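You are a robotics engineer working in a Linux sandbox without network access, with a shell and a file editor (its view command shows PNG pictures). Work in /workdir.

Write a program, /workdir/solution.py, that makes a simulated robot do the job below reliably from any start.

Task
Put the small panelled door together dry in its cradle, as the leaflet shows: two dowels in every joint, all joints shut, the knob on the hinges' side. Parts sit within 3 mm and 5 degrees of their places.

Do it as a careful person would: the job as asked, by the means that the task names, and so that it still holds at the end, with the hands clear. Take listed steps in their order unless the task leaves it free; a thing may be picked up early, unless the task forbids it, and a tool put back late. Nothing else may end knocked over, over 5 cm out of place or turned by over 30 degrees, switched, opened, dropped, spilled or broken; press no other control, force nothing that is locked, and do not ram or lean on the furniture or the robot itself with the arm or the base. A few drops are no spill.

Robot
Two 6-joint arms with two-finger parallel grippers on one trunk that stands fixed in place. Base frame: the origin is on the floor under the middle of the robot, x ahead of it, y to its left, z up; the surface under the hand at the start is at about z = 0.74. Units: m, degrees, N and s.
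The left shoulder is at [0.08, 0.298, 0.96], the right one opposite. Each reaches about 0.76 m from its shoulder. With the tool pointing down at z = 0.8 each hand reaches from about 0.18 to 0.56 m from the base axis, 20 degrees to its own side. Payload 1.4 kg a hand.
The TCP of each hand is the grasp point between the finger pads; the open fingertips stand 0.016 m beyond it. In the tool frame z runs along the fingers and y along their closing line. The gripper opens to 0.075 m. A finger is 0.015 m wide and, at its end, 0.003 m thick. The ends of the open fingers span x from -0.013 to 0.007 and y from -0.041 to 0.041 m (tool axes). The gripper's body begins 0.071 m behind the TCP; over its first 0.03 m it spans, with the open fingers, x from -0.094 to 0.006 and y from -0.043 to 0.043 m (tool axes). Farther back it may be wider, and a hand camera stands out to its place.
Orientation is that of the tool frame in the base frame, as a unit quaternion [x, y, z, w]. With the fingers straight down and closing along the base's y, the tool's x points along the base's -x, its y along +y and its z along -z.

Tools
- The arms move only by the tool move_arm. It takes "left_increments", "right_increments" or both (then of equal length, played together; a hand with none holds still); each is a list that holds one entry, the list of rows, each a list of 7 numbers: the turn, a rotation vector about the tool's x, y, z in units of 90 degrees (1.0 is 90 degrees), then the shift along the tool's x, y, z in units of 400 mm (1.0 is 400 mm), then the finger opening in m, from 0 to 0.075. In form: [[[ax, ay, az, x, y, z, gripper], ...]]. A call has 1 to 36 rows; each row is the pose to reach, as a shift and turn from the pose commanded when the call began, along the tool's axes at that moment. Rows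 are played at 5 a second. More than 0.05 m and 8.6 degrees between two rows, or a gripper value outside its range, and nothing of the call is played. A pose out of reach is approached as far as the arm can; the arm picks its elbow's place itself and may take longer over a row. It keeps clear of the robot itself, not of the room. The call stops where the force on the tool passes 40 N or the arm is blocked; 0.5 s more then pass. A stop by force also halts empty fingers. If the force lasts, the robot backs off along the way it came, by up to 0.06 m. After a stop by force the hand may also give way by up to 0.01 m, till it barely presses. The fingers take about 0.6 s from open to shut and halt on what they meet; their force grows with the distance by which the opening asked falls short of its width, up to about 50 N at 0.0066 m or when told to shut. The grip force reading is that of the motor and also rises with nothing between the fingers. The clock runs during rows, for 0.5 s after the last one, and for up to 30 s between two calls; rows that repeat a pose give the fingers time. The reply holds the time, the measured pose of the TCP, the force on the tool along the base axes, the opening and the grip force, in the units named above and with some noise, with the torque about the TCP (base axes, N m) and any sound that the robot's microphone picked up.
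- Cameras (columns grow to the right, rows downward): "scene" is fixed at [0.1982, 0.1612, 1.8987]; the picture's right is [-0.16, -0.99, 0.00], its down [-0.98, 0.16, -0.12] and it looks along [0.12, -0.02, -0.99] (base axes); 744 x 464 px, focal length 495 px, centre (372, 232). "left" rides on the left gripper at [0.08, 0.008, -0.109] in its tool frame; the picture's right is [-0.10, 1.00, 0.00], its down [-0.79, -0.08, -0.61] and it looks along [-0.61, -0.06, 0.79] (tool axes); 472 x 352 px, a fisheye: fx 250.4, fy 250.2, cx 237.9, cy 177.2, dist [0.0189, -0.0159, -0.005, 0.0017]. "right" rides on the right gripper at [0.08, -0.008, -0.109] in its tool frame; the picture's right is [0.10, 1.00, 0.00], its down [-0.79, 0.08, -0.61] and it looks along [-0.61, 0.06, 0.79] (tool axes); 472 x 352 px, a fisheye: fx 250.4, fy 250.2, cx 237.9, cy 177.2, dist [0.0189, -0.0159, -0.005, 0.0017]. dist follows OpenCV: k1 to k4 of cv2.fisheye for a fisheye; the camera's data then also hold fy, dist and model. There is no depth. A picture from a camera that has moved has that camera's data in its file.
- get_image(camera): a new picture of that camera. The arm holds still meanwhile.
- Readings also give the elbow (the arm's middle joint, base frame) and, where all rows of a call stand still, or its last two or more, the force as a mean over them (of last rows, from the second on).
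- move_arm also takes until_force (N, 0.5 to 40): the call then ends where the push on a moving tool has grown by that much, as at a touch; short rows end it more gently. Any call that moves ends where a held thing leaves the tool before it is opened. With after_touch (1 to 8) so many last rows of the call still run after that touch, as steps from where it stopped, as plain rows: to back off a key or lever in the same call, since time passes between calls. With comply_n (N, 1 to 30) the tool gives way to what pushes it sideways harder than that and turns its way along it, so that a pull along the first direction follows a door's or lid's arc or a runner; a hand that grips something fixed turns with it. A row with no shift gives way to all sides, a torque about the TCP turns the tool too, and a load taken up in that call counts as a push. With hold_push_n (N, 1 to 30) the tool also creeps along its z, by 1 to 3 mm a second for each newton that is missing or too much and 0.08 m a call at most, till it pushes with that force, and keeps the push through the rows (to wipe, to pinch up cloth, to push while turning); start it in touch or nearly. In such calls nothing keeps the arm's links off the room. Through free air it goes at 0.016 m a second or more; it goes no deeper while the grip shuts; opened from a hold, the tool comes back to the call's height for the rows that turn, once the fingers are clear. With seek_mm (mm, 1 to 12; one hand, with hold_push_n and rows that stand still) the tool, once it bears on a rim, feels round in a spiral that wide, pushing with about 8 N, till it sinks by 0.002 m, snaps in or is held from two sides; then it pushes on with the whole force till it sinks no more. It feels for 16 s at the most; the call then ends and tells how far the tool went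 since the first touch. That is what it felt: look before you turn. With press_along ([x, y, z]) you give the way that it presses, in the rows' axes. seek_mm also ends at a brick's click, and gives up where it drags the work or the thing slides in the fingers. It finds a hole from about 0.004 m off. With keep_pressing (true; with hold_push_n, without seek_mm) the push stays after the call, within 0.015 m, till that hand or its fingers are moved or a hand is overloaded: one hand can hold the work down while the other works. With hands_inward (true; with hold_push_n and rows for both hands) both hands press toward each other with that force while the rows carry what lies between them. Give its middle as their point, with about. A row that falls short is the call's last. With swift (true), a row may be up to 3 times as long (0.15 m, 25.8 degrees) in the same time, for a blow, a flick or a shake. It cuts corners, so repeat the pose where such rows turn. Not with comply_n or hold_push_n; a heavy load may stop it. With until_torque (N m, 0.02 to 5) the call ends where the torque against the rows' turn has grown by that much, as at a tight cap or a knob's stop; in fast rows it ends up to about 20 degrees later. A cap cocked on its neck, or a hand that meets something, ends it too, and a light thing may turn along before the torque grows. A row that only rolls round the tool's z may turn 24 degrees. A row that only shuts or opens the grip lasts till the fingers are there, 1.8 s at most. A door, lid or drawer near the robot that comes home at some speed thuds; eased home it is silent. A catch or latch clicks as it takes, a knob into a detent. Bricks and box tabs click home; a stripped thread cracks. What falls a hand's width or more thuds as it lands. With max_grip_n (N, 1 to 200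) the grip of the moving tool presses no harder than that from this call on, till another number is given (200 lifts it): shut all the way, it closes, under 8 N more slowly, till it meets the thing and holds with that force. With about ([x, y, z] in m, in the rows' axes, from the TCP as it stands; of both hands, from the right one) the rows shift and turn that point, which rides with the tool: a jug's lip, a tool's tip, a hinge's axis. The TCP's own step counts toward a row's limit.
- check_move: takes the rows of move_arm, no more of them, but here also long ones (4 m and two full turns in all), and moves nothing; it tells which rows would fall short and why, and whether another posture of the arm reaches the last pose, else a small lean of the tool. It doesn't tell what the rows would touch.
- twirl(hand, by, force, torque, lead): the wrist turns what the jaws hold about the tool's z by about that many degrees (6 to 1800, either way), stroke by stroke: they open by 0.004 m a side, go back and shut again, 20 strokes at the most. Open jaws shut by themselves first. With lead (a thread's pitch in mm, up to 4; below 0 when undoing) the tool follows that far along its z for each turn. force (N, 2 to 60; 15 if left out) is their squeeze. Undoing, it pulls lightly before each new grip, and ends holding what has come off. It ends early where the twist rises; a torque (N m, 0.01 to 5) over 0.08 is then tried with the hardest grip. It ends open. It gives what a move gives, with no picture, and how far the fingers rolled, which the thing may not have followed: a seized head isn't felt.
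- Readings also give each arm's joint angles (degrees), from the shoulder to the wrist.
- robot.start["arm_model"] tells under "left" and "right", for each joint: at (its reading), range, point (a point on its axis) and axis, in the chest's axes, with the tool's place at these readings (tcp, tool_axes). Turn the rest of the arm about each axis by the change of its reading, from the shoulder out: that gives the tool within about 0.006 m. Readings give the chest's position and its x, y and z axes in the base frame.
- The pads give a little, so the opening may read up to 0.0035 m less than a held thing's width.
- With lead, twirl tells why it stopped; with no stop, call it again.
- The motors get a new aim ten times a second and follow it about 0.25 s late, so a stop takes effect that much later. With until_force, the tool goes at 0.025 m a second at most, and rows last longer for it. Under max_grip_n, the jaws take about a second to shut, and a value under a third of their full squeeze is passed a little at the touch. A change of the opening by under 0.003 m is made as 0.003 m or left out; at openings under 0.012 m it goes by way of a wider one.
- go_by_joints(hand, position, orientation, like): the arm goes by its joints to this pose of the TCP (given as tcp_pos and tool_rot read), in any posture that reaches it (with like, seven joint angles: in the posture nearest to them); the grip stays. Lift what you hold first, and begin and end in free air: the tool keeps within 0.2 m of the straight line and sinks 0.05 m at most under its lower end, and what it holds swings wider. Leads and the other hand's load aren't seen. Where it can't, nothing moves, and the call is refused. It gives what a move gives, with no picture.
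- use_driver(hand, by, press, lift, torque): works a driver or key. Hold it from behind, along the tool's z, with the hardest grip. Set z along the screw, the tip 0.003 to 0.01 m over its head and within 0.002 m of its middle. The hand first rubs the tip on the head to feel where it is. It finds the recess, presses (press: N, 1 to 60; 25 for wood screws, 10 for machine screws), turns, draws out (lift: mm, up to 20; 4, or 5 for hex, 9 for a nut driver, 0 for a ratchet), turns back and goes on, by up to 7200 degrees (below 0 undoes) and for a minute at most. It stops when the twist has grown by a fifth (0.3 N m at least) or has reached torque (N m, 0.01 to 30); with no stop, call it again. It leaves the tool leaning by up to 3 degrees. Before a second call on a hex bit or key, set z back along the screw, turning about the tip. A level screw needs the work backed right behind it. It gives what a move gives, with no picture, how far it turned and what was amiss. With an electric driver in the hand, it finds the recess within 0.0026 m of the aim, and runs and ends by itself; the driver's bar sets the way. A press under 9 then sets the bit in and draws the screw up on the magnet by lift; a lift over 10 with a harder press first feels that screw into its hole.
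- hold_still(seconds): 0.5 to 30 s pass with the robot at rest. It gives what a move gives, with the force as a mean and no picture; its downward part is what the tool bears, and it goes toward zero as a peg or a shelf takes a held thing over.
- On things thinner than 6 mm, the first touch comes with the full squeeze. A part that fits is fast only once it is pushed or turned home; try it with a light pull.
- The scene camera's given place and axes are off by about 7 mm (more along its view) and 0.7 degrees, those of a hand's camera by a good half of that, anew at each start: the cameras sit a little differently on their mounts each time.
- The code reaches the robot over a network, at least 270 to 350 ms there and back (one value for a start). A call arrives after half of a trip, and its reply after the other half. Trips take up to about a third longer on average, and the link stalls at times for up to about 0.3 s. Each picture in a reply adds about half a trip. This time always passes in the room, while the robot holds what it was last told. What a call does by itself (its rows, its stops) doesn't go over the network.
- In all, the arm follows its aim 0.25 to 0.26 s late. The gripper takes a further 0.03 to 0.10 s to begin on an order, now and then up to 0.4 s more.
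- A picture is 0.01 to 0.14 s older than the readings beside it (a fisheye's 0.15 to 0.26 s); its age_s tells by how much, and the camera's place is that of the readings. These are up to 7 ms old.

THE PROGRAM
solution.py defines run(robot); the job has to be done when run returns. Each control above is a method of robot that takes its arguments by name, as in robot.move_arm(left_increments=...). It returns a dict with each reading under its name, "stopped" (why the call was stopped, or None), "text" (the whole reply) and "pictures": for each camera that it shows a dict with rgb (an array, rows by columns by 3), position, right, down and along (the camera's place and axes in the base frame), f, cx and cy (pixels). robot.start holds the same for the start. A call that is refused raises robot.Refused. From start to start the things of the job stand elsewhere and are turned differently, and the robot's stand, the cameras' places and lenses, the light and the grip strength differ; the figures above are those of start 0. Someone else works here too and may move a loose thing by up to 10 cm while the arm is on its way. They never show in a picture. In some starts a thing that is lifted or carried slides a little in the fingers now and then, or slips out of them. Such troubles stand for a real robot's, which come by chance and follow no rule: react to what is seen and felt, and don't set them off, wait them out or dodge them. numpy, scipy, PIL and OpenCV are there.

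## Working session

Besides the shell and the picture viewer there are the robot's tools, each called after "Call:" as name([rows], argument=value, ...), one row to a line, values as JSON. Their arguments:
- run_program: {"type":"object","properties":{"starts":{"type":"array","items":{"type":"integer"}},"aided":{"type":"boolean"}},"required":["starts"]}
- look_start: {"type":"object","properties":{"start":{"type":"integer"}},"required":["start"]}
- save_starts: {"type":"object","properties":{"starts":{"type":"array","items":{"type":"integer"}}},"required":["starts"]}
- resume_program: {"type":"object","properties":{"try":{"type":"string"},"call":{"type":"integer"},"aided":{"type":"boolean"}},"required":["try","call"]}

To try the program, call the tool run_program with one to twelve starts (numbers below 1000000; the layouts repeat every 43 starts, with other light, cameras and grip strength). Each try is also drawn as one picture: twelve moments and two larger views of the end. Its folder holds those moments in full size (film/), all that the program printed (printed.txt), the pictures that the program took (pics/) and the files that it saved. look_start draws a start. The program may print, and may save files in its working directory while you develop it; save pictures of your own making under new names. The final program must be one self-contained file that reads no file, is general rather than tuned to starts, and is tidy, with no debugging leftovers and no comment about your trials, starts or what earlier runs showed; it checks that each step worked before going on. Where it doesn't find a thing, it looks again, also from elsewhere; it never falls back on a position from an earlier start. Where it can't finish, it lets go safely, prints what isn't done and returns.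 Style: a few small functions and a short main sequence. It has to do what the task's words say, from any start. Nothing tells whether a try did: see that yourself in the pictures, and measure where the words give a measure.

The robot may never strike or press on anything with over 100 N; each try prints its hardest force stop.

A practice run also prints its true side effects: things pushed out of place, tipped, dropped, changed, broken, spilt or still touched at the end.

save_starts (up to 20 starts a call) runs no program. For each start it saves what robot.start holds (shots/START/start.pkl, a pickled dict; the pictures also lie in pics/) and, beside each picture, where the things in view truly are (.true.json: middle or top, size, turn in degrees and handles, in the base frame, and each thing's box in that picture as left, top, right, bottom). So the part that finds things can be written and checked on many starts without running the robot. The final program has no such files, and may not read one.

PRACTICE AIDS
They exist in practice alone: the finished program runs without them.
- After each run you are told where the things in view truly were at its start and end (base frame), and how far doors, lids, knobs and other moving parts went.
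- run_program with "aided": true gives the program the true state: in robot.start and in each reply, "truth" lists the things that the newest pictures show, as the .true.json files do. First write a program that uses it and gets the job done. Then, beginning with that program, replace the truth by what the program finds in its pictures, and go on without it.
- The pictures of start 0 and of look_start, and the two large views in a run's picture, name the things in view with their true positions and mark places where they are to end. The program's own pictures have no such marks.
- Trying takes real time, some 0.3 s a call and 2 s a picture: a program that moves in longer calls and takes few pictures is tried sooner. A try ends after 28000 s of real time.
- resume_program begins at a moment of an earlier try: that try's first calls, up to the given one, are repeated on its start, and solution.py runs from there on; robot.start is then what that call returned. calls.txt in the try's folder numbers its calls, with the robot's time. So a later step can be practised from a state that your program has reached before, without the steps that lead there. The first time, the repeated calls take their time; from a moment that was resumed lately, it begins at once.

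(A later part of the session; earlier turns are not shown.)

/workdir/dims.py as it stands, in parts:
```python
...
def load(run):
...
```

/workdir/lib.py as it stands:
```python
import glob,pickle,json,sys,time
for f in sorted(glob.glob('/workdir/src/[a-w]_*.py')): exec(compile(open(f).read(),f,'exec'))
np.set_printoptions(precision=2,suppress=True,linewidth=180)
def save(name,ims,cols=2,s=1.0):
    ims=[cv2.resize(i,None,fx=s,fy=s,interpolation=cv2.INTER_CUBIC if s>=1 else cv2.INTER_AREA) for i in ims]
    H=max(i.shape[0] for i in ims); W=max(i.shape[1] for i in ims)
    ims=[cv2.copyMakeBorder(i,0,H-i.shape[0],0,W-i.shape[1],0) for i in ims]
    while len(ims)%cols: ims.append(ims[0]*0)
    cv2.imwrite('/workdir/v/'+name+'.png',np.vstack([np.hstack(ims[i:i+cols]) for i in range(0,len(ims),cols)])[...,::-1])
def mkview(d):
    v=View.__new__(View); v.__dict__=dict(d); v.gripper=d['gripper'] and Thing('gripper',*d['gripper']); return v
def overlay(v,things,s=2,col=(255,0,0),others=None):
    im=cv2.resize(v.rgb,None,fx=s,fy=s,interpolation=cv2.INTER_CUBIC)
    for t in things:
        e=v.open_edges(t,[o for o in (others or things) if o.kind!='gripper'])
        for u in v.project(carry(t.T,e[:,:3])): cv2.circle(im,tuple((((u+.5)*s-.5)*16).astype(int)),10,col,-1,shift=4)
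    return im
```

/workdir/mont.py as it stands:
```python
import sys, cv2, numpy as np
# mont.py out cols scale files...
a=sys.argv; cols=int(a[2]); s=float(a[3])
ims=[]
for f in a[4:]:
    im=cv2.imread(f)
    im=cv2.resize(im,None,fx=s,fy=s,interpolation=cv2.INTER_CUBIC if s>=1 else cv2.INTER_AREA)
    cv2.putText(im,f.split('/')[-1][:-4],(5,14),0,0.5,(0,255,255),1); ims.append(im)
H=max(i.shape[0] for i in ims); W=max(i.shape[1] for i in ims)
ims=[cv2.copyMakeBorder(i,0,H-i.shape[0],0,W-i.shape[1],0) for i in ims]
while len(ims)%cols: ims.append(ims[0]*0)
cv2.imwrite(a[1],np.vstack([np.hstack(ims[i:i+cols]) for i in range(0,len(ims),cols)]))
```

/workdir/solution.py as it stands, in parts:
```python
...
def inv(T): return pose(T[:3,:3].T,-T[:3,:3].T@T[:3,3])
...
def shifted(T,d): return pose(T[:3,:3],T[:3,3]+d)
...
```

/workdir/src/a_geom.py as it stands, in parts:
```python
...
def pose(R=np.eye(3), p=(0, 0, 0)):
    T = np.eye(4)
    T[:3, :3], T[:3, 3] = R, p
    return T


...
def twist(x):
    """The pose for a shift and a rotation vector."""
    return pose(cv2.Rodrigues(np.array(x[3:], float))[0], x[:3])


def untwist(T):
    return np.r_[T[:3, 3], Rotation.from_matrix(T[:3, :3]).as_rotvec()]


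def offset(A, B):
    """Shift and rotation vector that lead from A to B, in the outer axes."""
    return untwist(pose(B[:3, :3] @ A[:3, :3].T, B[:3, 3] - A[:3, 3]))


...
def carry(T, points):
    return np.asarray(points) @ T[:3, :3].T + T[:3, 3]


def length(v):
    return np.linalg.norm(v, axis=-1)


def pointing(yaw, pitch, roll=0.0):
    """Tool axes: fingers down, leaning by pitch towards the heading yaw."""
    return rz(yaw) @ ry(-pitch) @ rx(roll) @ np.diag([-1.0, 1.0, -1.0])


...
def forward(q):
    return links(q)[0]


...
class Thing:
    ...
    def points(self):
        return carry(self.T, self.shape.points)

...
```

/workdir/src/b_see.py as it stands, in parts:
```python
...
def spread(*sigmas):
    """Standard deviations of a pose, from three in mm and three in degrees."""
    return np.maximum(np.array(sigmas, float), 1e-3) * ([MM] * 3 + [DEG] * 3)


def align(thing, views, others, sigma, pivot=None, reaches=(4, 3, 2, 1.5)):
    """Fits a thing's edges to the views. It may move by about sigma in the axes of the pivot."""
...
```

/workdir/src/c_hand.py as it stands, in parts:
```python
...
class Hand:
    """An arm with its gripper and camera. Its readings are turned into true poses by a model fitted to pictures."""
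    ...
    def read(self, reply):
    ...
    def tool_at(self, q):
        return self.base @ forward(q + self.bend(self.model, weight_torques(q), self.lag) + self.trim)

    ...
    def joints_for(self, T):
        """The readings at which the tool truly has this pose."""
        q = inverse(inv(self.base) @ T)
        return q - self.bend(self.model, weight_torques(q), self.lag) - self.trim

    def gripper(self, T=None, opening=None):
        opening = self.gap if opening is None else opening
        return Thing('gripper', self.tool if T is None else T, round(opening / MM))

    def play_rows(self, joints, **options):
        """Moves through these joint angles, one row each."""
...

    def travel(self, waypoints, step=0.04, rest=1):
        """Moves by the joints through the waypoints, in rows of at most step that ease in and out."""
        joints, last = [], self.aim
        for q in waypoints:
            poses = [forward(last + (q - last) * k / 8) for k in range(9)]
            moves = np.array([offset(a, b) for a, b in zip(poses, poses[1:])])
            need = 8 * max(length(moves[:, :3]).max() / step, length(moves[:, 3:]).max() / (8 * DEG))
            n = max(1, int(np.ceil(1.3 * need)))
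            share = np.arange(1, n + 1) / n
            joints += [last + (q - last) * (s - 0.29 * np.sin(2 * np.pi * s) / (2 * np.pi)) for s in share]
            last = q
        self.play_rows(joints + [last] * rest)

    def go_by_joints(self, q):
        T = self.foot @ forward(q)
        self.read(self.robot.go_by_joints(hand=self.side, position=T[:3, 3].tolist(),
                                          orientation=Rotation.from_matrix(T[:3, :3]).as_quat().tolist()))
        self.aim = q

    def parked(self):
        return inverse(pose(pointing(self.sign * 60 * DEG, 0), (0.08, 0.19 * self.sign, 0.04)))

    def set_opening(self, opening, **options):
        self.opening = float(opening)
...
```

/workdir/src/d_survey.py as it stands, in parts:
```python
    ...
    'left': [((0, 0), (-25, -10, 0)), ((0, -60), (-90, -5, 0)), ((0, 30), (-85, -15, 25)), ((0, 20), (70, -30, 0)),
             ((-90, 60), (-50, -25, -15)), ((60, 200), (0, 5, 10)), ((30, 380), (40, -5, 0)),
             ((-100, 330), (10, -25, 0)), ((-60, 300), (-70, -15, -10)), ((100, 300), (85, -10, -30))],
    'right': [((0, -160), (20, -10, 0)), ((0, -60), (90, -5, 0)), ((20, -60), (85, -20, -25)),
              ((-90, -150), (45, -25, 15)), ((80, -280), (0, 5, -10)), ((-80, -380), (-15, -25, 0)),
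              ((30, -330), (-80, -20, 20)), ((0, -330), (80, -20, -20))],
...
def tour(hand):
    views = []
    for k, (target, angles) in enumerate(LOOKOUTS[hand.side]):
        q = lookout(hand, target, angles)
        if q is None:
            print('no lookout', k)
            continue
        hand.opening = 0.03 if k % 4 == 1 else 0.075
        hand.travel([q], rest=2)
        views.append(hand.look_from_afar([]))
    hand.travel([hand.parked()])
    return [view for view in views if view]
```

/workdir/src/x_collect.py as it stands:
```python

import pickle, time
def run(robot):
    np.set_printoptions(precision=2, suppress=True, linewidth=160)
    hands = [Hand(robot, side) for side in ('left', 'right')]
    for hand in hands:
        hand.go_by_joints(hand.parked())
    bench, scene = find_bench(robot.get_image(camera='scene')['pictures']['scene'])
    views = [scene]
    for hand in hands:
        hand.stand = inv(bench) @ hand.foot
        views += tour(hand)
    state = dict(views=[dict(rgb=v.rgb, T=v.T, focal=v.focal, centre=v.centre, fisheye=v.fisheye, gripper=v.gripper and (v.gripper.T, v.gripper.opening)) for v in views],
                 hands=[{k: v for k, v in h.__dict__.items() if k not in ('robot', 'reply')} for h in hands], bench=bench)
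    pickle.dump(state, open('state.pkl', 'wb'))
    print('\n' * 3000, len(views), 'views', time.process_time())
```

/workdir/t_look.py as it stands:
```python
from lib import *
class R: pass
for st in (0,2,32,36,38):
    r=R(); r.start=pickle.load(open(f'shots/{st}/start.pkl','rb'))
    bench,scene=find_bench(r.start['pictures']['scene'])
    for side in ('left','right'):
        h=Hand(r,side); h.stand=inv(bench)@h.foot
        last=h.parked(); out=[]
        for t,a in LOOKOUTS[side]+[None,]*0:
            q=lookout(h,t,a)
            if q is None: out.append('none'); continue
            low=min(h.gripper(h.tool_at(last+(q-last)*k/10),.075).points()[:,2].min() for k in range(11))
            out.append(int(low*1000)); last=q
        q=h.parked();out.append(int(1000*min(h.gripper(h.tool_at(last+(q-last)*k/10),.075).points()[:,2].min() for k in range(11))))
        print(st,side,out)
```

```bash
cd /workdir; python3 - <<'E'
s=open('src/d_survey.py').read()
s=s.replace("((-90, 60), (-50, -25, -15))","((-90, 60), (-50, -15, -12))").replace("((-90, -150), (45, -25, 15))","((-90, -150), (45, -15, 12))")
s=s.replace("hand.travel([q], rest=2)","hand.travel(hand.overhead(q, 0.165), rest=2)").replace("hand.travel([hand.parked()])","hand.travel(hand.overhead(hand.parked(), 0.165))")
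open('src/d_survey.py','w').write(s)
s=open('src/c_hand.py').read()
old=s[s.index("    def travel("):s.index("    def go_by_joints")]
new='''    def travel(self, waypoints, step=0.04, rest=1):
        """Moves by the joints through the waypoints, in rows of at most step that ease in and out."""
        path = [self.aim]
        for q in waypoints:
            path += list(np.linspace(path[-1], q, 5)[1:])
        poses = [forward(q) for q in path]
        moves = np.array([offset(a, b) for a, b in zip(poses, poses[1:])])
        need = np.r_[0, np.cumsum(np.maximum(length(moves[:, :3]) / step, length(moves[:, 3:]) / (8 * DEG)) + 1e-6)]
        share = np.linspace(0, 1, int(1.3 * need[-1]) + 2)[1:]
        share -= 0.29 * np.sin(2 * np.pi * share) / (2 * np.pi)
        joints = np.array([np.interp(share * need[-1], need, column) for column in np.array(path).T]).T
        self.play_rows(list(joints) + [path[-1]] * rest)

    def overhead(self, goal, height):
        """Waypoints by the joints to the goal, lifted where the gripper would dip below a height."""
        path = []
        for q in np.linspace(self.aim, goal, 9)[1:-1]:
            T = self.tool_at(q)
            dip = height - self.gripper(T, 0.075).points()[:, 2].min()
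            path.append(self.joints_for(shifted(T, dip * UP)) if dip > 0 else q)
        return path + [goal]

'''
s=s.replace(old,new)
open('src/c_hand.py','w').write(s)
E
python3 t_look.py; cat src/[a-w]_*.py src/x_collect.py > solution.py
```

```text
0 left [180, 178, 180, 149, 172, 179, 178, 177, 177, 154, 179]
0 right [180, 178, 177, 175, 179, 174, 155, 148, 179]
2 left [179, 177, 179, 152, 170, 179, 179, 174, 176, 159, 179]
2 right [179, 178, 177, 175, 179, 172, 164, 148, 180]
32 left [179, 178, 177, 145, 176, 179, 178, 177, 177, 150, 179]
32 right [179, 178, 177, 171, 180, 178, 167, 151, 179]
36 left [180, 178, 177, 146, 175, 179, 178, 178, 177, 153, 180]
36 right [180, 178, 177, 177, 180, 176, 158, 146, 180]
38 left [180, 178, 177, 146, 175, 180, 178, 177, 177, 153, 180]
38 right [179, 178, 177, 176, 180, 175, 157, 146, 180]
```

Call:
run_program(starts=[0,2])

```text
start 0: the program ran to its end; ended at 99 s after 41 calls; force stops 0; side effects: none; picture: runs/009_start0/film.png
truly, at the start (base frame, m): knob stile middle [0.335, -0.048, 0.762], turned -89.0 degrees; end rail middle [0.374, 0.313, 0.795], turned -98.0 degrees; twin-grooved rail middle [0.335, 0.171, 0.795], turned 97.0 degrees; end rail middle [0.413, 0.66, 0.795], turned -166.0 degrees; plywood door panel middle [0.315, 0.563, 0.806], turned -69.0 degrees; plywood door panel middle [0.357, 0.45, 0.806], turned -69.0 degrees; fluted dowel middle [0.255, 0.01, 0.76], turned 90.0 degrees; fluted dowel middle [0.267, 0.124, 0.76], turned 43.0 degrees; fluted dowel middle [0.36, 0.123, 0.76], turned -177.0 degrees; fluted dowel middle [0.588, -0.182, 0.76], turned 179.0 degrees; fluted dowel middle [0.458, -0.045, 0.76], turned 120.0 degrees; fluted dowel middle [0.395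, 0.084, 0.76], turned -167.0 degrees; fluted dowel middle [0.375, 0.195, 0.76], turned -150.0 degrees; fluted dowel middle [0.265, 0.047, 0.76], turned 160.0 degrees; fluted dowel middle [0.42, 0.004, 0.76], turned 122.0 degrees; fluted dowel middle [0.32, -0.271, 0.76], turned -129.0 degrees
truly, at the end (base frame, m): knob stile middle [0.335, -0.048, 0.762], turned -89.0 degrees; end rail middle [0.374, 0.313, 0.795], turned -98.0 degrees; twin-grooved rail middle [0.335, 0.171, 0.795], turned 97.0 degrees; end rail middle [0.413, 0.66, 0.795], turned -166.0 degrees; plywood door panel middle [0.315, 0.563, 0.806], turned -69.0 degrees; plywood door panel middle [0.357, 0.45, 0.806], turned -69.0 degrees; fluted dowel middle [0.588, -0.182, 0.76], turned 179.0 degrees; fluted dowel middle [0.458, -0.045, 0.76], turned 120.0 degrees; fluted dowel middle [0.42, 0.004, 0.76], turned 122.0 degrees; fluted dowel middle [0.32, -0.271, 0.76], turned -129.0 degrees; fluted dowel middle [0.594, 0.194, 0.76], turned -54.0 degrees; fluted dowel middle [0.388, -0.226, 0.76], turned -106.0 degrees; slotted block middle [0.336, 0.506, 0.754], turned -69.0 degrees; wide top board middle [0.317, -0.677, 0.764], turned -90.0 degrees; narrow top board middle [0.317, -0.781, 0.764], turned -90.0 degrees; long board rest middle [0.317, -0.775, 0.75], turned -90.0 degrees























































































































































































































































































































































































































































































































































































































































































































































































































































































































































































































































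






















































































































































































































































































































































































































































































































































































































































































































































































































































































































































































































































































































































































































































































































































































































































































































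 17 views 4.451092017

start 2: the program ran to its end; ended at 98 s after 41 calls; force stops 0; side effects: none; picture: runs/009_start2/film.png
truly, at the start (base frame, m): knob stile middle [0.216, -0.142, 0.762], turned -93.0 degrees; end rail middle [0.256, 0.207, 0.795], turned -155.0 degrees; twin-grooved rail middle [0.283, 0.057, 0.795], turned 121.0 degrees; end rail middle [0.519, 0.136, 0.795], turned 163.0 degrees; plywood door panel middle [0.302, 0.429, 0.806], turned -108.0 degrees; plywood door panel middle [0.266, 0.314, 0.806], turned -108.0 degrees; fluted dowel middle [0.478, 0.178, 0.76], turned 18.0 degrees; fluted dowel middle [0.327, -0.021, 0.76], turned -51.0 degrees; fluted dowel middle [0.339, -0.188, 0.76], turned 43.0 degrees; fluted dowel middle [0.276, -0.263, 0.76], turned 142.0 degrees; fluted dowel middle [0.417, -0.478, 0.76], turned 8.0 degrees; fluted dowel middle [0.521, -0.23, 0.76], turned -11.0 degrees; fluted dowel middle [0.542, -0.266, 0.76], turned 31.0 degrees; fluted dowel middle [0.474, -0.11, 0.76], turned -75.0 degrees; fluted dowel middle [0.366, -0.327, 0.76], turned 165.0 degrees; fluted dowel middle [0.568, -0.188, 0.76], turned -107.0 degrees
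truly, at the end (base frame, m): knob stile middle [0.216, -0.142, 0.762], turned -93.0 degrees; end rail middle [0.256, 0.207, 0.795], turned -155.0 degrees; twin-grooved rail middle [0.283, 0.057, 0.795], turned 121.0 degrees; end rail middle [0.519, 0.136, 0.795], turned 163.0 degrees; plywood door panel middle [0.302, 0.429, 0.806], turned -108.0 degrees; plywood door panel middle [0.266, 0.314, 0.806], turned -108.0 degrees; fluted dowel middle [0.478, 0.178, 0.76], turned 18.0 degrees; fluted dowel middle [0.327, -0.021, 0.76], turned -51.0 degrees; fluted dowel middle [0.339, -0.188, 0.76], turned 43.0 degrees; fluted dowel middle [0.276, -0.263, 0.76], turned 142.0 degrees; fluted dowel middle [0.417, -0.478, 0.76], turned 8.0 degrees; fluted dowel middle [0.521, -0.23, 0.76], turned -11.0 degrees; fluted dowel middle [0.542, -0.266, 0.76], turned 31.0 degrees; fluted dowel middle [0.474, -0.11, 0.76], turned -75.0 degrees; fluted dowel middle [0.366, -0.327, 0.76], turned 165.0 degrees; fluted dowel middle [0.568, -0.188, 0.76], turned -107.0 degrees










































































































































































































































































































































































































































































































































































































































































































































































































































































































































































































































































































































































































































































































































































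



































































































































































































































































































































































































































































































































































































































































































































































































































































































































































































































































































































































































 18 views 4.449039682
```

```bash
cd /workdir; grep -v '^$' runs/009_start0/printed.txt; grep -v '^$' runs/009_start2/printed.txt; ls runs/009_start0/pics | head -50; head -5 runs/009_start0/calls.txt | cut -c1-200; grep -l slotted shots/*/pics/*.true.json | head
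```

```text
left fingers 0.85 bench 0.93 460 [ 4.4 17.8  0.2  1.2  0.8  2.7]
left fingers 0.89 bench 0.89 460 [-0.5  0.1 -0.6 -0.  -0.2  0. ]
left fingers 0.82 bench 0.92 515 [0.5 1.  0.5 0.1 0.4 0.1]
left fingers 0.89 bench 0.93 574 [1.5 0.3 1.  0.2 0.  0.3]
left fingers 0.83 bench 0.94 172 [-0.  -0.3  0.9 -0.1 -0.  -0.1]
left fingers 0.96 bench 0.86 583 [ 0.5 -0.9  0.7 -0.2 -0.5 -0.1]
left fingers 0.85 bench 0.90 390 [ 0.9 -0.4  0.4 -0.  -0.4 -0.1]
left fingers 0.83 bench 0.90 352 [ 2.   2.8  0.5  0.3 -0.4 -0.3]
left fingers 0.86 bench 0.36 111 [-2.   0.2 -5.4 -1.2  0.4 -0.1]
left fingers 0.81 bench 0.88 150 [-0.4 -0.3 -0.   0.   0.1 -0.1]
right fingers 0.93 bench 0.37 312 [-21.9   8.6  -1.1  -1.2   0.3   2.1]
right fingers 0.96 bench 0.95 323 [-9.8 -2.5 -1.5  0.6 -1.2  1.1]
right fingers 0.81 bench 0.87 299 [ 3.6  0.6  3.9 -0.1 -0.8  0.3]
right fingers 0.82 bench 0.93 115 [ 3.1  2.5  0.5  0.  -0.6 -0.4]
right fingers 0.83 bench 0.96 584 [-1.8  1.2  1.6  0.1  0.1  0.1]
right fingers 0.92 bench 0.95 328 [-0.9 -2.4 -0.3  0.1  0.4  0.1]
right fingers 0.91 bench 0.90 272 [ 1.7  2.4  0.6  0.2 -0.4 -0.2]
right fingers 0.86 bench 0.91 278 [ 0.1 -0.7  0.8 -0.2  0.1  0.1]
 17 views 4.451092017
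left fingers 0.74 bench 0.89 559 [  1.7 -18.3  -8.5  -0.5   1.5  -0.1]
left fingers 0.86 bench 0.90 467 [-2.3 -0.7  0.4 -0.2  0.3 -0.3]
left fingers 0.77 bench 0.89 530 [-1.5 -2.8  1.   0.1 -0.1  0.1]
left fingers 0.81 bench 0.95 556 [-1.   0.2 -0.6  0.   0.1  0.3]
left fingers 0.82 bench 0.83 322 [-0.8  0.4 -0.3  0.2  0.1 -0.1]
left fingers 0.90 bench 0.87 579 [ 1.5 -0.8  0.5 -0.3 -0.4 -0.3]
left fingers 0.81 bench 0.34 212 [ 2.3 -6.9 -5.5 -0.5 -0.9  0.6]
left fingers 0.85 bench 0.89 428 [ 1.4 -0.4  1.1  0.1 -0.4 -0.2]
left fingers 0.76 bench 0.61 156 [-2.4  6.2  2.8 -0.3  0.1  0. ]
left fingers 0.83 bench 0.54 139 [ 0.7 -5.7 -1.5 -0.3 -0.4 -0.4]
right fingers 0.85 bench 0.84 489 [ 16.5 -10.5  -1.4  -0.1  -0.2  -7.2]
right fingers 0.72 bench 0.91 483 [-5.5  8.6 -0.1  2.6  1.4 -3.6]
right fingers 0.71 bench 0.83 522 [-4.5  5.8  4.2  1.7  1.2 -0.1]
right fingers 0.83 bench 0.82 472 [ 1.1 -0.7  0.3 -0.1  0.1 -0.3]
right fingers 0.82 bench 0.85 616 [-0.5 -0.5 -0.1  0.4  0.1 -0. ]
right fingers 0.85 bench 0.83 445 [-0.8 -0.5 -0.2  0.2  0.4  0. ]
right fingers 0.88 bench 0.91 276 [1.3 2.3 0.7 0.1 0.  0. ]
right fingers 0.84 bench 0.84 309 [-0.2  0.8  0.1  0.1  0.1  0.2]
 18 views 4.449039682
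000_left.json
000_left.png
000_right.json
000_right.png
000_scene.json
000_scene.png
003_scene.json
003_scene.png
005_left.json
005_left.png
008_left.json
008_left.png
011_left.json
011_left.png
014_left.json
014_left.png
017_left.json
017_left.png
019_left.json
019_left.png
022_left.json
022_left.png
024_left.json
024_left.png
027_left.json
027_left.png
030_left.json
030_left.png
034_right.json
034_right.png
036_right.json
036_right.png
039_right.json
039_right.png
042_right.json
042_right.png
044_right.json
044_right.png
047_right.json
047_right.png
049_right.json
049_right.png
052_right.json
052_right.png
1 1.8 s go_by_joints
2 3.5 s go_by_joints
3 3.9 s get_image
4 8.8 s move_arm
5 9.2 s get_image
```

```bash
cd /workdir; cat > t_ov.py <<'E'
from lib import *
run=sys.argv[1]; S=pickle.load(open(f'runs/{run}/state.pkl','rb'))
V=[mkview(d) for d in S['views']]
sel=[int(a) for a in sys.argv[2:]] or range(1,len(V))
save('ov',[overlay(V[i],[BENCH],s=1) if 0 else V[i].rgb for i in sel],cols=4,s=1)
E
python3 t_ov.py 009_start2; python3 mont.py v/m.png 4 1 runs/009_start0/pics/0{05,08,11,14,17,19,22,24,27,30,34,36}_*.png
```

```text
(no output)
```

View /workdir/v/ov.png

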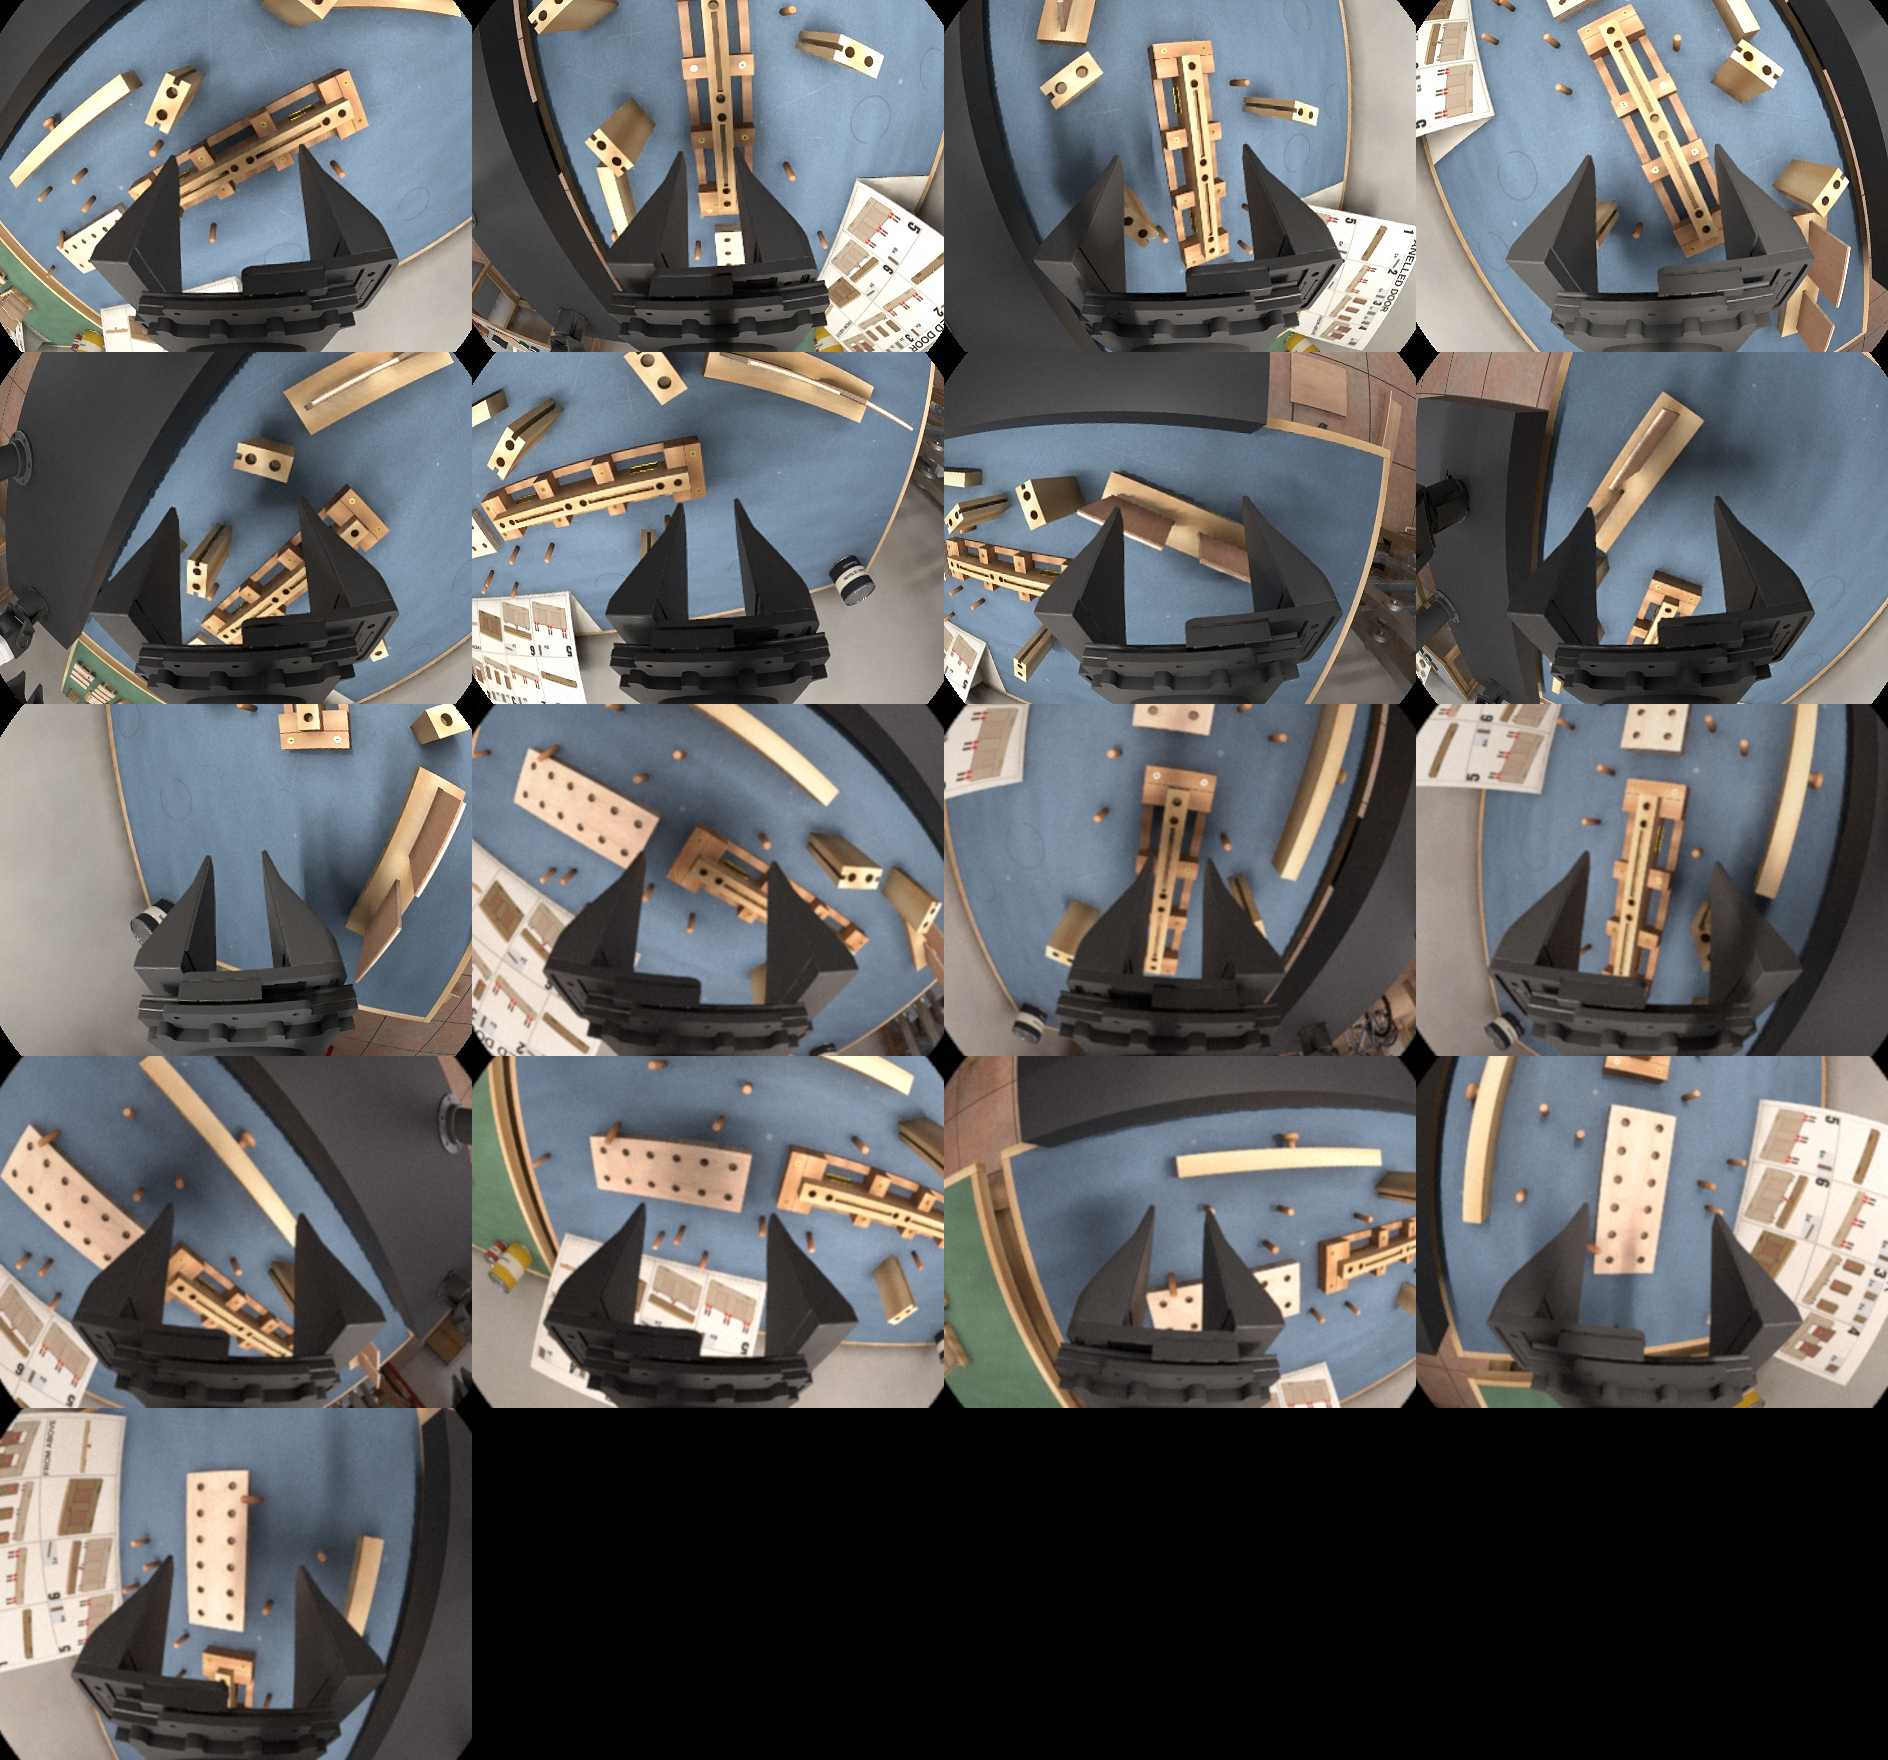

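```bash
cd /workdir; df -h . | tail -1; cat > t_fit.py <<'E'
from lib import *
S=pickle.load(open('runs/009_start0/state.pkl','rb'))
V=[mkview(d) for d in S['views']]
print(untwist(S['bench']))
for h in S['hands']:
    print(h['side'],(h['model']/np.r_[spread(1,1,1,1,1,1),[DEG]*18,spread(1,1,1,1,1,1)]).round(2))
    print(untwist(h['foot']@inv(h['stand']@twist(h['model'][:6])))/spread(1,1,1,1,1,1))
B=S['bench']
for p in [(0.255,0.01),(0.267,0.124),(0.36,0.123),(0.588,-0.182),(0.458,-0.045),(0.395,0.084),(0.375,0.195),(0.265,0.047),(0.42,0.004),(0.32,-0.271),(.594,.194),(.388,-.226)]:
    c=carry(inv(B),[*p,.76]); t=Thing('dowel',pose(p=c))
    f=align(t,V[1:],[BENCH],spread(10,10,0,0,0,0),reaches=(8,6,4,3,2,1.5))
    print(p,c*1000,(f.T[:3,3]-c)*1000,round(f.support,2),f.samples)
E
python3 t_fit.py
```

```text
/dev/vda        252G  1.7G   80G   3% /
[0.51 0.22 0.74 0.   0.   0.  ]
left [16.66 -5.32 -1.2  -0.4  -1.03 -0.72 -0.    0.65 -0.17  0.75  2.57 -1.04 -0.    0.02  0.07  0.52  0.56 -0.02 -0.04 -0.01 -0.   -0.02 -0.08 -0.05 -0.58  1.38 -9.58  0.15  0.12
  0.  ]
[488.27 230.29 733.     0.4    1.03   0.72]
right [13.22 -2.81  0.5  -0.23 -0.72  0.05  0.    0.88  0.6  -0.3  -0.34 -0.98  0.   -0.02 -0.09  0.7   0.68  0.02 -0.14 -0.    0.   -0.01 -0.04  0.    3.19  1.31 -2.52 -0.21 -0.12
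  0.57]
[492.45 221.32 736.16   0.23   0.72  -0.05]
(0.255, 0.01) [-253. -208.   20.] [2.94 1.29 0.  ] 0.37 386
(0.267, 0.124) [-241.  -94.   20.] [1.84 0.24 0.  ] 0.27 284
(0.36, 0.123) [-148.  -95.   20.] [-1.4  -4.56  0.  ] 0.17 497
(0.588, -0.182) [  80. -400.   20.] [13.3  -2.29  0.  ] 0.92 201
(0.458, -0.045) [ -50. -263.   20.] [ 1.56 -2.08 -0.  ] 0.28 365
(0.395, 0.084) [-113. -134.   20.] [ 2.13  0.74 -0.  ] 0.29 436
(0.375, 0.195) [-133.  -23.   20.] [ 2.61 -1.9  -0.  ] 0.25 427
(0.265, 0.047) [-243. -171.   20.] [ 1.76 -3.76 -0.  ] 0.26 280
(0.42, 0.004) [ -88. -214.   20.] [ 4.82  4.73 -0.  ] 0.22 403
(0.32, -0.271) [-188. -489.   20.] [ 3.08 -1.38  0.  ] 0.21 209
(0.594, 0.194) [ 86. -24.  20.] [12.74 -2.43  0.  ] 0.89 425
(0.388, -0.226) [-120. -444.   20.] [ 2.48 -1.38  0.  ] 0.22 235
```

```bash
cd /workdir; mkdir -p exp; cat > exp/dev.py <<'E'


# ---------------------------------------------------------------- development harness
import pickle, time, sys, traceback
LOG = open('log.txt', 'w')
def log(*a):
    print(*a, file=LOG, flush=True)
UNIT = np.array([MM] * 3 + [DEG] * 3)
np.set_printoptions(precision=2, suppress=True, linewidth=200)

class Recorder:
    def __init__(self, robot):
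        self.robot, self.calls = robot, []
        self.start, self.Refused = robot.start, robot.Refused
    def __getattr__(self, name):
        def call(**kw):
            reply = getattr(self.robot, name)(**kw)
            self.calls.append((name, kw, reply))
            return reply
        return call

def restore(robot, path):
    S = pickle.load(open(path, 'rb'))
    hands = []
    for d in S['hands']:
        h = Hand.__new__(Hand); h.__dict__.update(d); h.robot = robot; hands.append(h)
    return S, hands
E
cat > exp/e1.py <<'E'

def run(robot):
    S, (L, R) = restore(robot, '/workdir/runs/009_start0/state.pkl')
    T = pose(pointing(0, 25 * DEG), (0, 0.011, 0.11))
    L.travel(L.overhead(L.joints_for(shifted(T, 0.09 * UP)), 0.165))
    L.travel([L.joints_for(T)], step=0.02, rest=2)
    q0, data = L.aim, []
    for a in np.r_[np.arange(0, 1.21, 0.06), np.arange(1.2, -1.21, -0.06), np.arange(-1.2, 0.61, 0.06)]:
        L.play_rows([q0 + a * DEG * np.array([1, -1, 1, 1, 1, 1])])
        data.append((L.aim, L.q, L.force))
        log('%.2f' % a, (L.q - q0) / DEG, (L.q - L.aim) / DEG, L.force)
    pickle.dump(data, open('d.pkl', 'wb'))
E
cat src/[a-w]_*.py exp/dev.py exp/e1.py > solution.py; tail -3 runs/009_start0/calls.txt
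```

```text
39 92.1 s move_arm
40 92.5 s get_image
41 98.7 s move_arm
```

Call:
resume_program(try="009_start0", call=41)

```text
start 0: the program ran to its end; ended at 207 s after 95 calls; force stops 0; side effects: none; picture: runs/010_start0/film.png
truly, at the start (base frame, m): knob stile middle [0.335, -0.048, 0.762], turned -89.0 degrees; end rail middle [0.374, 0.313, 0.795], turned -98.0 degrees; twin-grooved rail middle [0.335, 0.171, 0.795], turned 97.0 degrees; end rail middle [0.413, 0.66, 0.795], turned -166.0 degrees; plywood door panel middle [0.315, 0.563, 0.806], turned -69.0 degrees; plywood door panel middle [0.357, 0.45, 0.806], turned -69.0 degrees; fluted dowel middle [0.255, 0.01, 0.76], turned 90.0 degrees; fluted dowel middle [0.267, 0.124, 0.76], turned 43.0 degrees; fluted dowel middle [0.36, 0.123, 0.76], turned -177.0 degrees; fluted dowel middle [0.588, -0.182, 0.76], turned 179.0 degrees; fluted dowel middle [0.458, -0.045, 0.76], turned 120.0 degrees; fluted dowel middle [0.395, 0.084, 0.76], turned -167.0 degrees; fluted dowel middle [0.375, 0.195, 0.76], turned -150.0 degrees; fluted dowel middle [0.265, 0.047, 0.76], turned 160.0 degrees; fluted dowel middle [0.42, 0.004, 0.76], turned 122.0 degrees; fluted dowel middle [0.32, -0.271, 0.76], turned -129.0 degrees
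truly, at the end (base frame, m): knob stile middle [0.335, -0.048, 0.762], turned -89.0 degrees; end rail middle [0.374, 0.313, 0.795], turned -98.0 degrees; twin-grooved rail middle [0.335, 0.171, 0.795], turned 97.0 degrees; end rail middle [0.413, 0.66, 0.795], turned -166.0 degrees; plywood door panel middle [0.315, 0.563, 0.806], turned -69.0 degrees; plywood door panel middle [0.357, 0.45, 0.806], turned -69.0 degrees; fluted dowel middle [0.255, 0.01, 0.76], turned 90.0 degrees; fluted dowel middle [0.267, 0.124, 0.76], turned 43.0 degrees; fluted dowel middle [0.588, -0.182, 0.76], turned 179.0 degrees; fluted dowel middle [0.458, -0.045, 0.76], turned 120.0 degrees; fluted dowel middle [0.395, 0.084, 0.76], turned -167.0 degrees; fluted dowel middle [0.375, 0.195, 0.76], turned -150.0 degrees; fluted dowel middle [0.265, 0.047, 0.76], turned 160.0 degrees; fluted dowel middle [0.42, 0.004, 0.76], turned 122.0 degrees; fluted dowel middle [0.32, -0.271, 0.76], turned -129.0 degrees; fluted dowel middle [0.594, 0.194, 0.76], turned -54.0 degrees
```

```bash
cd /workdir; awk 'NR%2==1' runs/010_start0/log.txt | cut -c1-140
```

```text
0.00 [ 0.17 -0.39 -0.39  0.7  -0.46 -0.32] [ 0.17 -0.39 -0.39  0.7  -0.46 -0.32] [0.2 0.2 0.1]
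0.12 [ 0.27 -0.41 -0.29  0.62 -0.47 -0.3 ] [ 0.15 -0.29 -0.41  0.5  -0.59 -0.42] [ 0.  -0.3  1.2]
0.24 [ 0.4  -0.34  0.45  0.11 -0.02 -0.06] [ 0.16 -0.1   0.21 -0.13 -0.26 -0.3 ] [-2.9  0.   0. ]
0.36 [ 0.36 -0.36  0.48  0.2  -0.02 -0.01] [-0.    0.    0.12 -0.16 -0.38 -0.37] [-0.1  1.2  0.2]
0.48 [ 0.61 -0.43  0.6   0.15 -0.05  0.09] [ 0.13  0.05  0.12 -0.33 -0.53 -0.39] [-0.3 -0.2 -0.2]
0.60 [ 0.71 -0.4   0.33  0.88 -0.03  0.11] [ 0.11  0.2  -0.27  0.28 -0.63 -0.49] [-0.2 -0.5  0.3]
0.72 [ 0.71 -0.48  0.44  0.82  0.48  0.23] [-0.01  0.24 -0.28  0.1  -0.24 -0.49] [-0.2 -0.8  0.7]
0.84 [ 0.95 -0.44  0.4   1.02  0.44  0.48] [ 0.11  0.4  -0.44  0.18 -0.4  -0.36] [-1.   0.5 -0.6]
0.96 [ 1.27 -0.48  0.77  0.95  0.43  0.39] [ 0.31  0.48 -0.19 -0.01 -0.53 -0.57] [-0.5  0.4  0.1]
1.08 [ 1.22 -0.5   0.8   1.06  0.46  0.55] [ 0.14  0.58 -0.28 -0.02 -0.62 -0.53] [1.3 1.1 0. ]
1.20 [ 1.44 -0.54  0.88  1.28  0.65  0.76] [ 0.24  0.66 -0.32  0.08 -0.55 -0.44] [ 1.5 -0.5 -1.1]
1.14 [ 1.35 -0.5   0.77  1.36  0.69  0.85] [ 0.21  0.64 -0.37  0.22 -0.45 -0.29] [ 1.3 -0.7 -0.4]
1.02 [ 1.27 -0.56  0.89  1.08  0.76  0.91] [ 0.25  0.46 -0.13  0.06 -0.26 -0.11] [ 1.1 -0.8 -0.3]
0.90 [ 1.21 -0.65  1.06  0.86  0.62  0.65] [ 0.31  0.25  0.16 -0.04 -0.28 -0.25] [ 0.1  0.  -0.9]
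0.78 [ 1.05 -0.6   0.98  0.92  0.8   0.77] [ 0.27  0.18  0.2   0.14  0.02 -0.01] [ 0.4 -0.6  0.1]
0.66 [ 0.84 -0.65  0.78  0.68  0.77  0.62] [ 0.18  0.01  0.12  0.02  0.11 -0.04] [ 1.   0.1 -0.2]
0.54 [ 0.81 -0.59  0.69  0.69  0.65  0.56] [ 0.27 -0.05  0.15  0.15  0.11  0.02] [-1.5  0.3 -0.2]
0.42 [ 0.54 -0.54  0.69  0.29  0.74  0.46] [ 0.12 -0.12  0.27 -0.13  0.32  0.04] [-2.9  0.4  0. ]
0.30 [ 0.56 -0.46  0.27  0.45  0.28  0.42] [ 0.26 -0.16 -0.03  0.15 -0.02  0.12] [-1.   1.2  0.2]
0.18 [ 0.27 -0.49  0.32  0.32  0.35  0.34] [ 0.09 -0.31  0.14  0.14  0.17  0.16] [-0.6 -0.1  0.8]
0.06 [ 0.11 -0.34  0.23  0.25  0.34  0.14] [ 0.05 -0.28  0.17  0.19  0.28  0.08] [-3.8  0.5 -0.5]
-0.06 [-0.13 -0.11  0.13  0.13  0.39  0.14] [-0.07 -0.17  0.19  0.19  0.45  0.2 ] [-2.9  1.1  0.1]
-0.18 [-0.13 -0.19  0.07 -0.17 -0.05 -0.  ] [ 0.05 -0.37  0.25  0.01  0.13  0.18] [-1.4  0.3 -0.2]
-0.30 [-0.21 -0.08 -0.05 -0.04 -0.11 -0.26] [ 0.09 -0.38  0.25  0.26  0.19  0.04] [-0.7  1.2  0.3]
-0.42 [-0.49  0.03 -0.26 -0.18 -0.11 -0.22] [-0.07 -0.39  0.16  0.24  0.31  0.2 ] [ 2.2 -0.8 -0.6]
-0.54 [-0.68  0.23 -0.49 -0.15 -0.08 -0.27] [-0.14 -0.31  0.05  0.39  0.46  0.27] [-1.1  0.8  0.5]
-0.66 [-0.73  0.41 -0.8  -0.43 -0.38 -0.38] [-0.07 -0.25 -0.14  0.23  0.28  0.28] [-0.1  0.9  1.7]
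-0.78 [-0.68  0.48 -0.9  -0.42 -0.54 -0.52] [ 0.1  -0.3  -0.12  0.36  0.24  0.26] [-1.1  0.6 -0.3]
-0.90 [-0.83  0.73 -1.09 -0.47 -0.56 -0.72] [ 0.07 -0.17 -0.19  0.43  0.34  0.18] [-0.1  1.7 -0.2]
-1.02 [-0.97  0.92 -0.87 -1.27 -0.82 -0.75] [ 0.05 -0.1   0.15 -0.25  0.2   0.27] [-2.7  2.1  0. ]
-1.14 [-1.    0.92 -0.91 -1.15 -0.99 -0.92] [ 0.14 -0.22  0.23 -0.01  0.15  0.22] [-1.3 -0.8  0. ]
-1.20 [-1.19  1.08 -1.16 -1.18 -0.91 -0.87] [ 0.01 -0.12  0.04  0.02  0.29  0.33] [-0.9 -0.4  0. ]
-1.08 [-1.05  1.09 -1.09 -1.13 -0.99 -0.98] [ 0.03  0.01 -0.01 -0.05  0.09  0.1 ] [ 0.8 -0.3  1.2]
-0.96 [-0.94  1.08 -0.89 -1.19 -0.92 -0.99] [ 0.02  0.12  0.07 -0.23  0.04 -0.03] [ 1.1 -0.6  0.4]
-0.84 [-0.88  1.13 -0.89 -1.03 -0.96 -0.93] [-0.04  0.29 -0.05 -0.19 -0.12 -0.09] [ 0.6  0.3 -0.9]
-0.72 [-0.91  1.01 -0.69 -1.21 -0.87 -0.68] [-0.19  0.29  0.03 -0.49 -0.15  0.04] [ 1.1  0.3 -0.3]
-0.60 [-0.74  0.98 -0.31 -0.81 -0.76 -0.52] [-0.14  0.38  0.29 -0.21 -0.16  0.08] [-5.2 -0.2 -0.5]
-0.48 [-0.57  0.83 -0.31 -0.67 -0.81 -0.56] [-0.09  0.35  0.17 -0.19 -0.33 -0.08] [ 4.7 -1.1 -1. ]
-0.36 [-0.59  0.6  -0.17 -0.3  -0.43 -0.27] [-0.23  0.24  0.19  0.06 -0.07  0.09] [ 0.5  0.5 -0.5]
-0.24 [-0.39  0.65 -0.27 -0.23 -0.38 -0.36] [-0.15  0.41 -0.03  0.01 -0.14 -0.12] [ 0.9  0.  -1. ]
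-0.12 [-0.16  0.41  0.02 -0.4  -0.39 -0.25] [-0.04  0.29  0.14 -0.28 -0.27 -0.13] [ 0.6 -0.3 -0.8]
0.00 [-0.14  0.27 -0.02 -0.04 -0.03 -0.11] [-0.14  0.27 -0.02 -0.04 -0.03 -0.11] [-0.1  0.6 -0.4]
0.12 [ 0.09  0.31 -0.02  0.17  0.03  0.01] [-0.03  0.43 -0.14  0.05 -0.09 -0.11] [-0.3  0.5  0.1]
0.24 [ 0.09  0.28 -0.05  0.23  0.03  0.01] [-0.15  0.52 -0.29 -0.01 -0.21 -0.23] [ 0.6  0.5 -0.3]
0.36 [0.28 0.18 0.12 0.51 0.08 0.16] [-0.08  0.54 -0.24  0.15 -0.28 -0.2 ] [ 1.4  0.3 -1. ]
0.48 [ 0.45 -0.03  0.55  0.38 -0.12  0.04] [-0.03  0.45  0.07 -0.1  -0.6  -0.44] [ 2.1 -0.3 -0.5]
0.60 [ 0.5  -0.22  0.64  0.55  0.4   0.35] [-0.1   0.38  0.04 -0.05 -0.2  -0.25] [ 0.   0.2 -1.4]
```

```bash
cd /workdir; cat runs/009_start0/pics/005_left.json; echo; python3 - <<'E'
from lib import *
S=pickle.load(open('shots/0/start.pkl','rb'))
for k,v in S.items():
    if k not in('pictures','arm_model','text'): print(k,v)
print({k:v for k,v in S['pictures']['left'].items() if k!='rgb'})
d=pickle.load(open('runs/010_start0/d.pkl','rb'))
for aim,q,f in d[:50]:
    e=offset(forward(aim),forward(q)); print(e[:3]*1000,e[3:]/DEG)
E
```

```text
{"position": [0.3405, 0.2757, 1.0574], "right": [0.5019, 0.8646, -0.0206], "down": [0.7685, -0.435, 0.4692], "along": [0.3967, -0.2514, -0.8829], "f": 250.4, "cx": 237.9, "cy": 177.2, "fy": 250.2, "dist": [0.0189, -0.0159, -0.005, 0.0017], "model": "fisheye", "age_s": 0.155}
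stopped None
time 0.0
left_tcp_pos [0.284, 0.2762, 0.9714]
left_tool_rot [-0.001, 1.0, 0.003, 0.002]
left_wrist_force [0.1, 0.3, -0.2]
left_torque [0.02, 0.03, 0.02]
left_opening 0.075
left_grasp_force 0.1
left_joint angles [5.3, -0.8, 0.0, 107.3, 73.3, 90.5, 5.4]
left_elbow [0.076, 0.2981, 1.224]
right_tcp_pos [0.3137, -0.3566, 0.9683]
right_tool_rot [0.001, 1.0, -0.004, -0.003]
right_wrist_force [-0.7, 0.6, -0.9]
right_torque [0.0, -0.01, 0.0]
right_opening 0.075
right_grasp_force 0.0
right_joint angles [-10.5, 7.1, 0.0, 99.7, 73.5, 90.5, -10.4]
right_elbow [0.112, -0.31, 1.2221]
chest position [0.0, 0.0, 0.9601]
chest axes [[1.0, -0.0002, 0.0], [0.0002, 1.0, 0.0], [0.0, 0.0, 1.0]]
{'position': array([0.2 , 0.28, 1.08]), 'right': array([0.09, 1.  , 0.01]), 'down': array([ 0.79, -0.08,  0.61]), 'along': array([ 0.61, -0.05, -0.79]), 'f': 250.4, 'cx': 237.9, 'cy': 177.2, 'fy': 250.2, 'dist': array([ 0.02, -0.02, -0.01,  0.  ]), 'model': 'fisheye', 'age_s': 0.152}
[0.13 0.19 4.1 ] [-0.28 -0.03 -0.32]
[ 0.52 -0.46  4.04] [-0.21 -0.08 -0.43]
[ 0.8  -0.42  3.67] [-0.38 -0.13 -0.49]
[0.39 1.23 1.51] [-0.04 -0.29 -0.19]
[-0.42  0.77 -0.16] [-0.11 -0.   -0.22]
[-0.64 -0.28 -0.42] [-0.15  0.06 -0.37]
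[-0.25 -0.83 -0.49] [-0.19  0.   -0.5 ]
[ 0.04 -1.48 -0.75] [-0.14 -0.05 -0.51]
[ 0.44 -0.33 -0.62] [-0.34 -0.1  -0.45]
[-0.67 -0.48 -0.58] [-0.16  0.33 -0.55]
[-0.08 -0.63 -0.35] [-0.33  0.27 -0.6 ]
[ 0.32 -0.08 -0.11] [-0.05  0.12 -0.55]
[ 0.71 -0.52 -0.38] [-0.    0.07 -0.55]
[ 0.81 -0.17 -0.94] [-0.07  0.13 -0.58]
[ 1.01 -0.21 -0.91] [-0.18  0.19 -0.39]
[ 1.31 -0.96 -1.18] [-0.2   0.14 -0.64]
[ 0.31  1.2  -2.54] [-0.2   0.34 -0.43]
[ 0.61  0.36 -2.61] [-0.23  0.18 -0.56]
[ 0.51 -0.38 -2.77] [-0.3   0.35 -0.59]
[ 0.12 -0.32 -2.64] [-0.06  0.53 -0.44]
[ 0.32  0.54 -3.21] [-0.26  0.48 -0.38]
[ 0.32  0.54 -2.71] [-0.26  0.37 -0.38]
[ 0.12  0.48 -2.94] [-0.22  0.53 -0.24]
[-0.39  0.62 -2.87] [-0.18  0.58 -0.1 ]
[-0.19  1.26 -2.71] [-0.14  0.41  0.04]
[-0.99  1.4  -2.74] [-0.08  0.46  0.07]
[-1.09  1.84 -2.58] [-0.1   0.4  -0.04]
[-1.49  2.59 -2.51] [0.02 0.46 0.24]
[-1.79  2.33 -2.44] [0.09 0.51 0.27]
[-0.89  2.18 -1.18] [0.06 0.44 0.16]
[-0.58  1.82 -0.71] [0.13 0.13 0.19]
[-0.98  2.57 -0.65] [0.17 0.19 0.33]
[-1.07  2.52 -0.58] [0.12 0.24 0.34]
[-1.56  2.17 -0.62] [0.18 0.29 0.36]
[-0.56  1.92 -0.35] [ 0.27 -0.02  0.29]
[-0.95  1.37  0.11] [-0.09  0.02  0.1 ]
[0.16 1.82 1.18] [-0.07 -0.04  0.36]
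[0.08 1.37 1.44] [ 0.01 -0.1   0.28]
[-0.61  1.13  1.41] [ 0.08 -0.05  0.3 ]
[-1.    0.68  1.37] [0.14 0.   0.33]
[-1.08  1.34  0.94] [0.22 0.05 0.25]
[-1.47  1.19  1.2 ] [ 0.29 -0.01  0.28]
[-1.45  0.85  0.07] [0.35 0.15 0.31]
[-1.13  0.71 -0.17] [ 0.21 -0.03  0.18]
[-0.71  0.77  1.39] [ 0.02 -0.11  0.27]
[-0.79  1.62  1.26] [ 0.11 -0.06  0.19]
[-1.57  1.48  1.22] [0.17 0.1  0.21]
[-1.75  1.45  1.29] [0.21 0.15 0.35]
[-1.13  0.41  1.75] [ 0.19 -0.02  0.25]
[-1.    0.37  1.11] [0.25 0.14 0.28]
```

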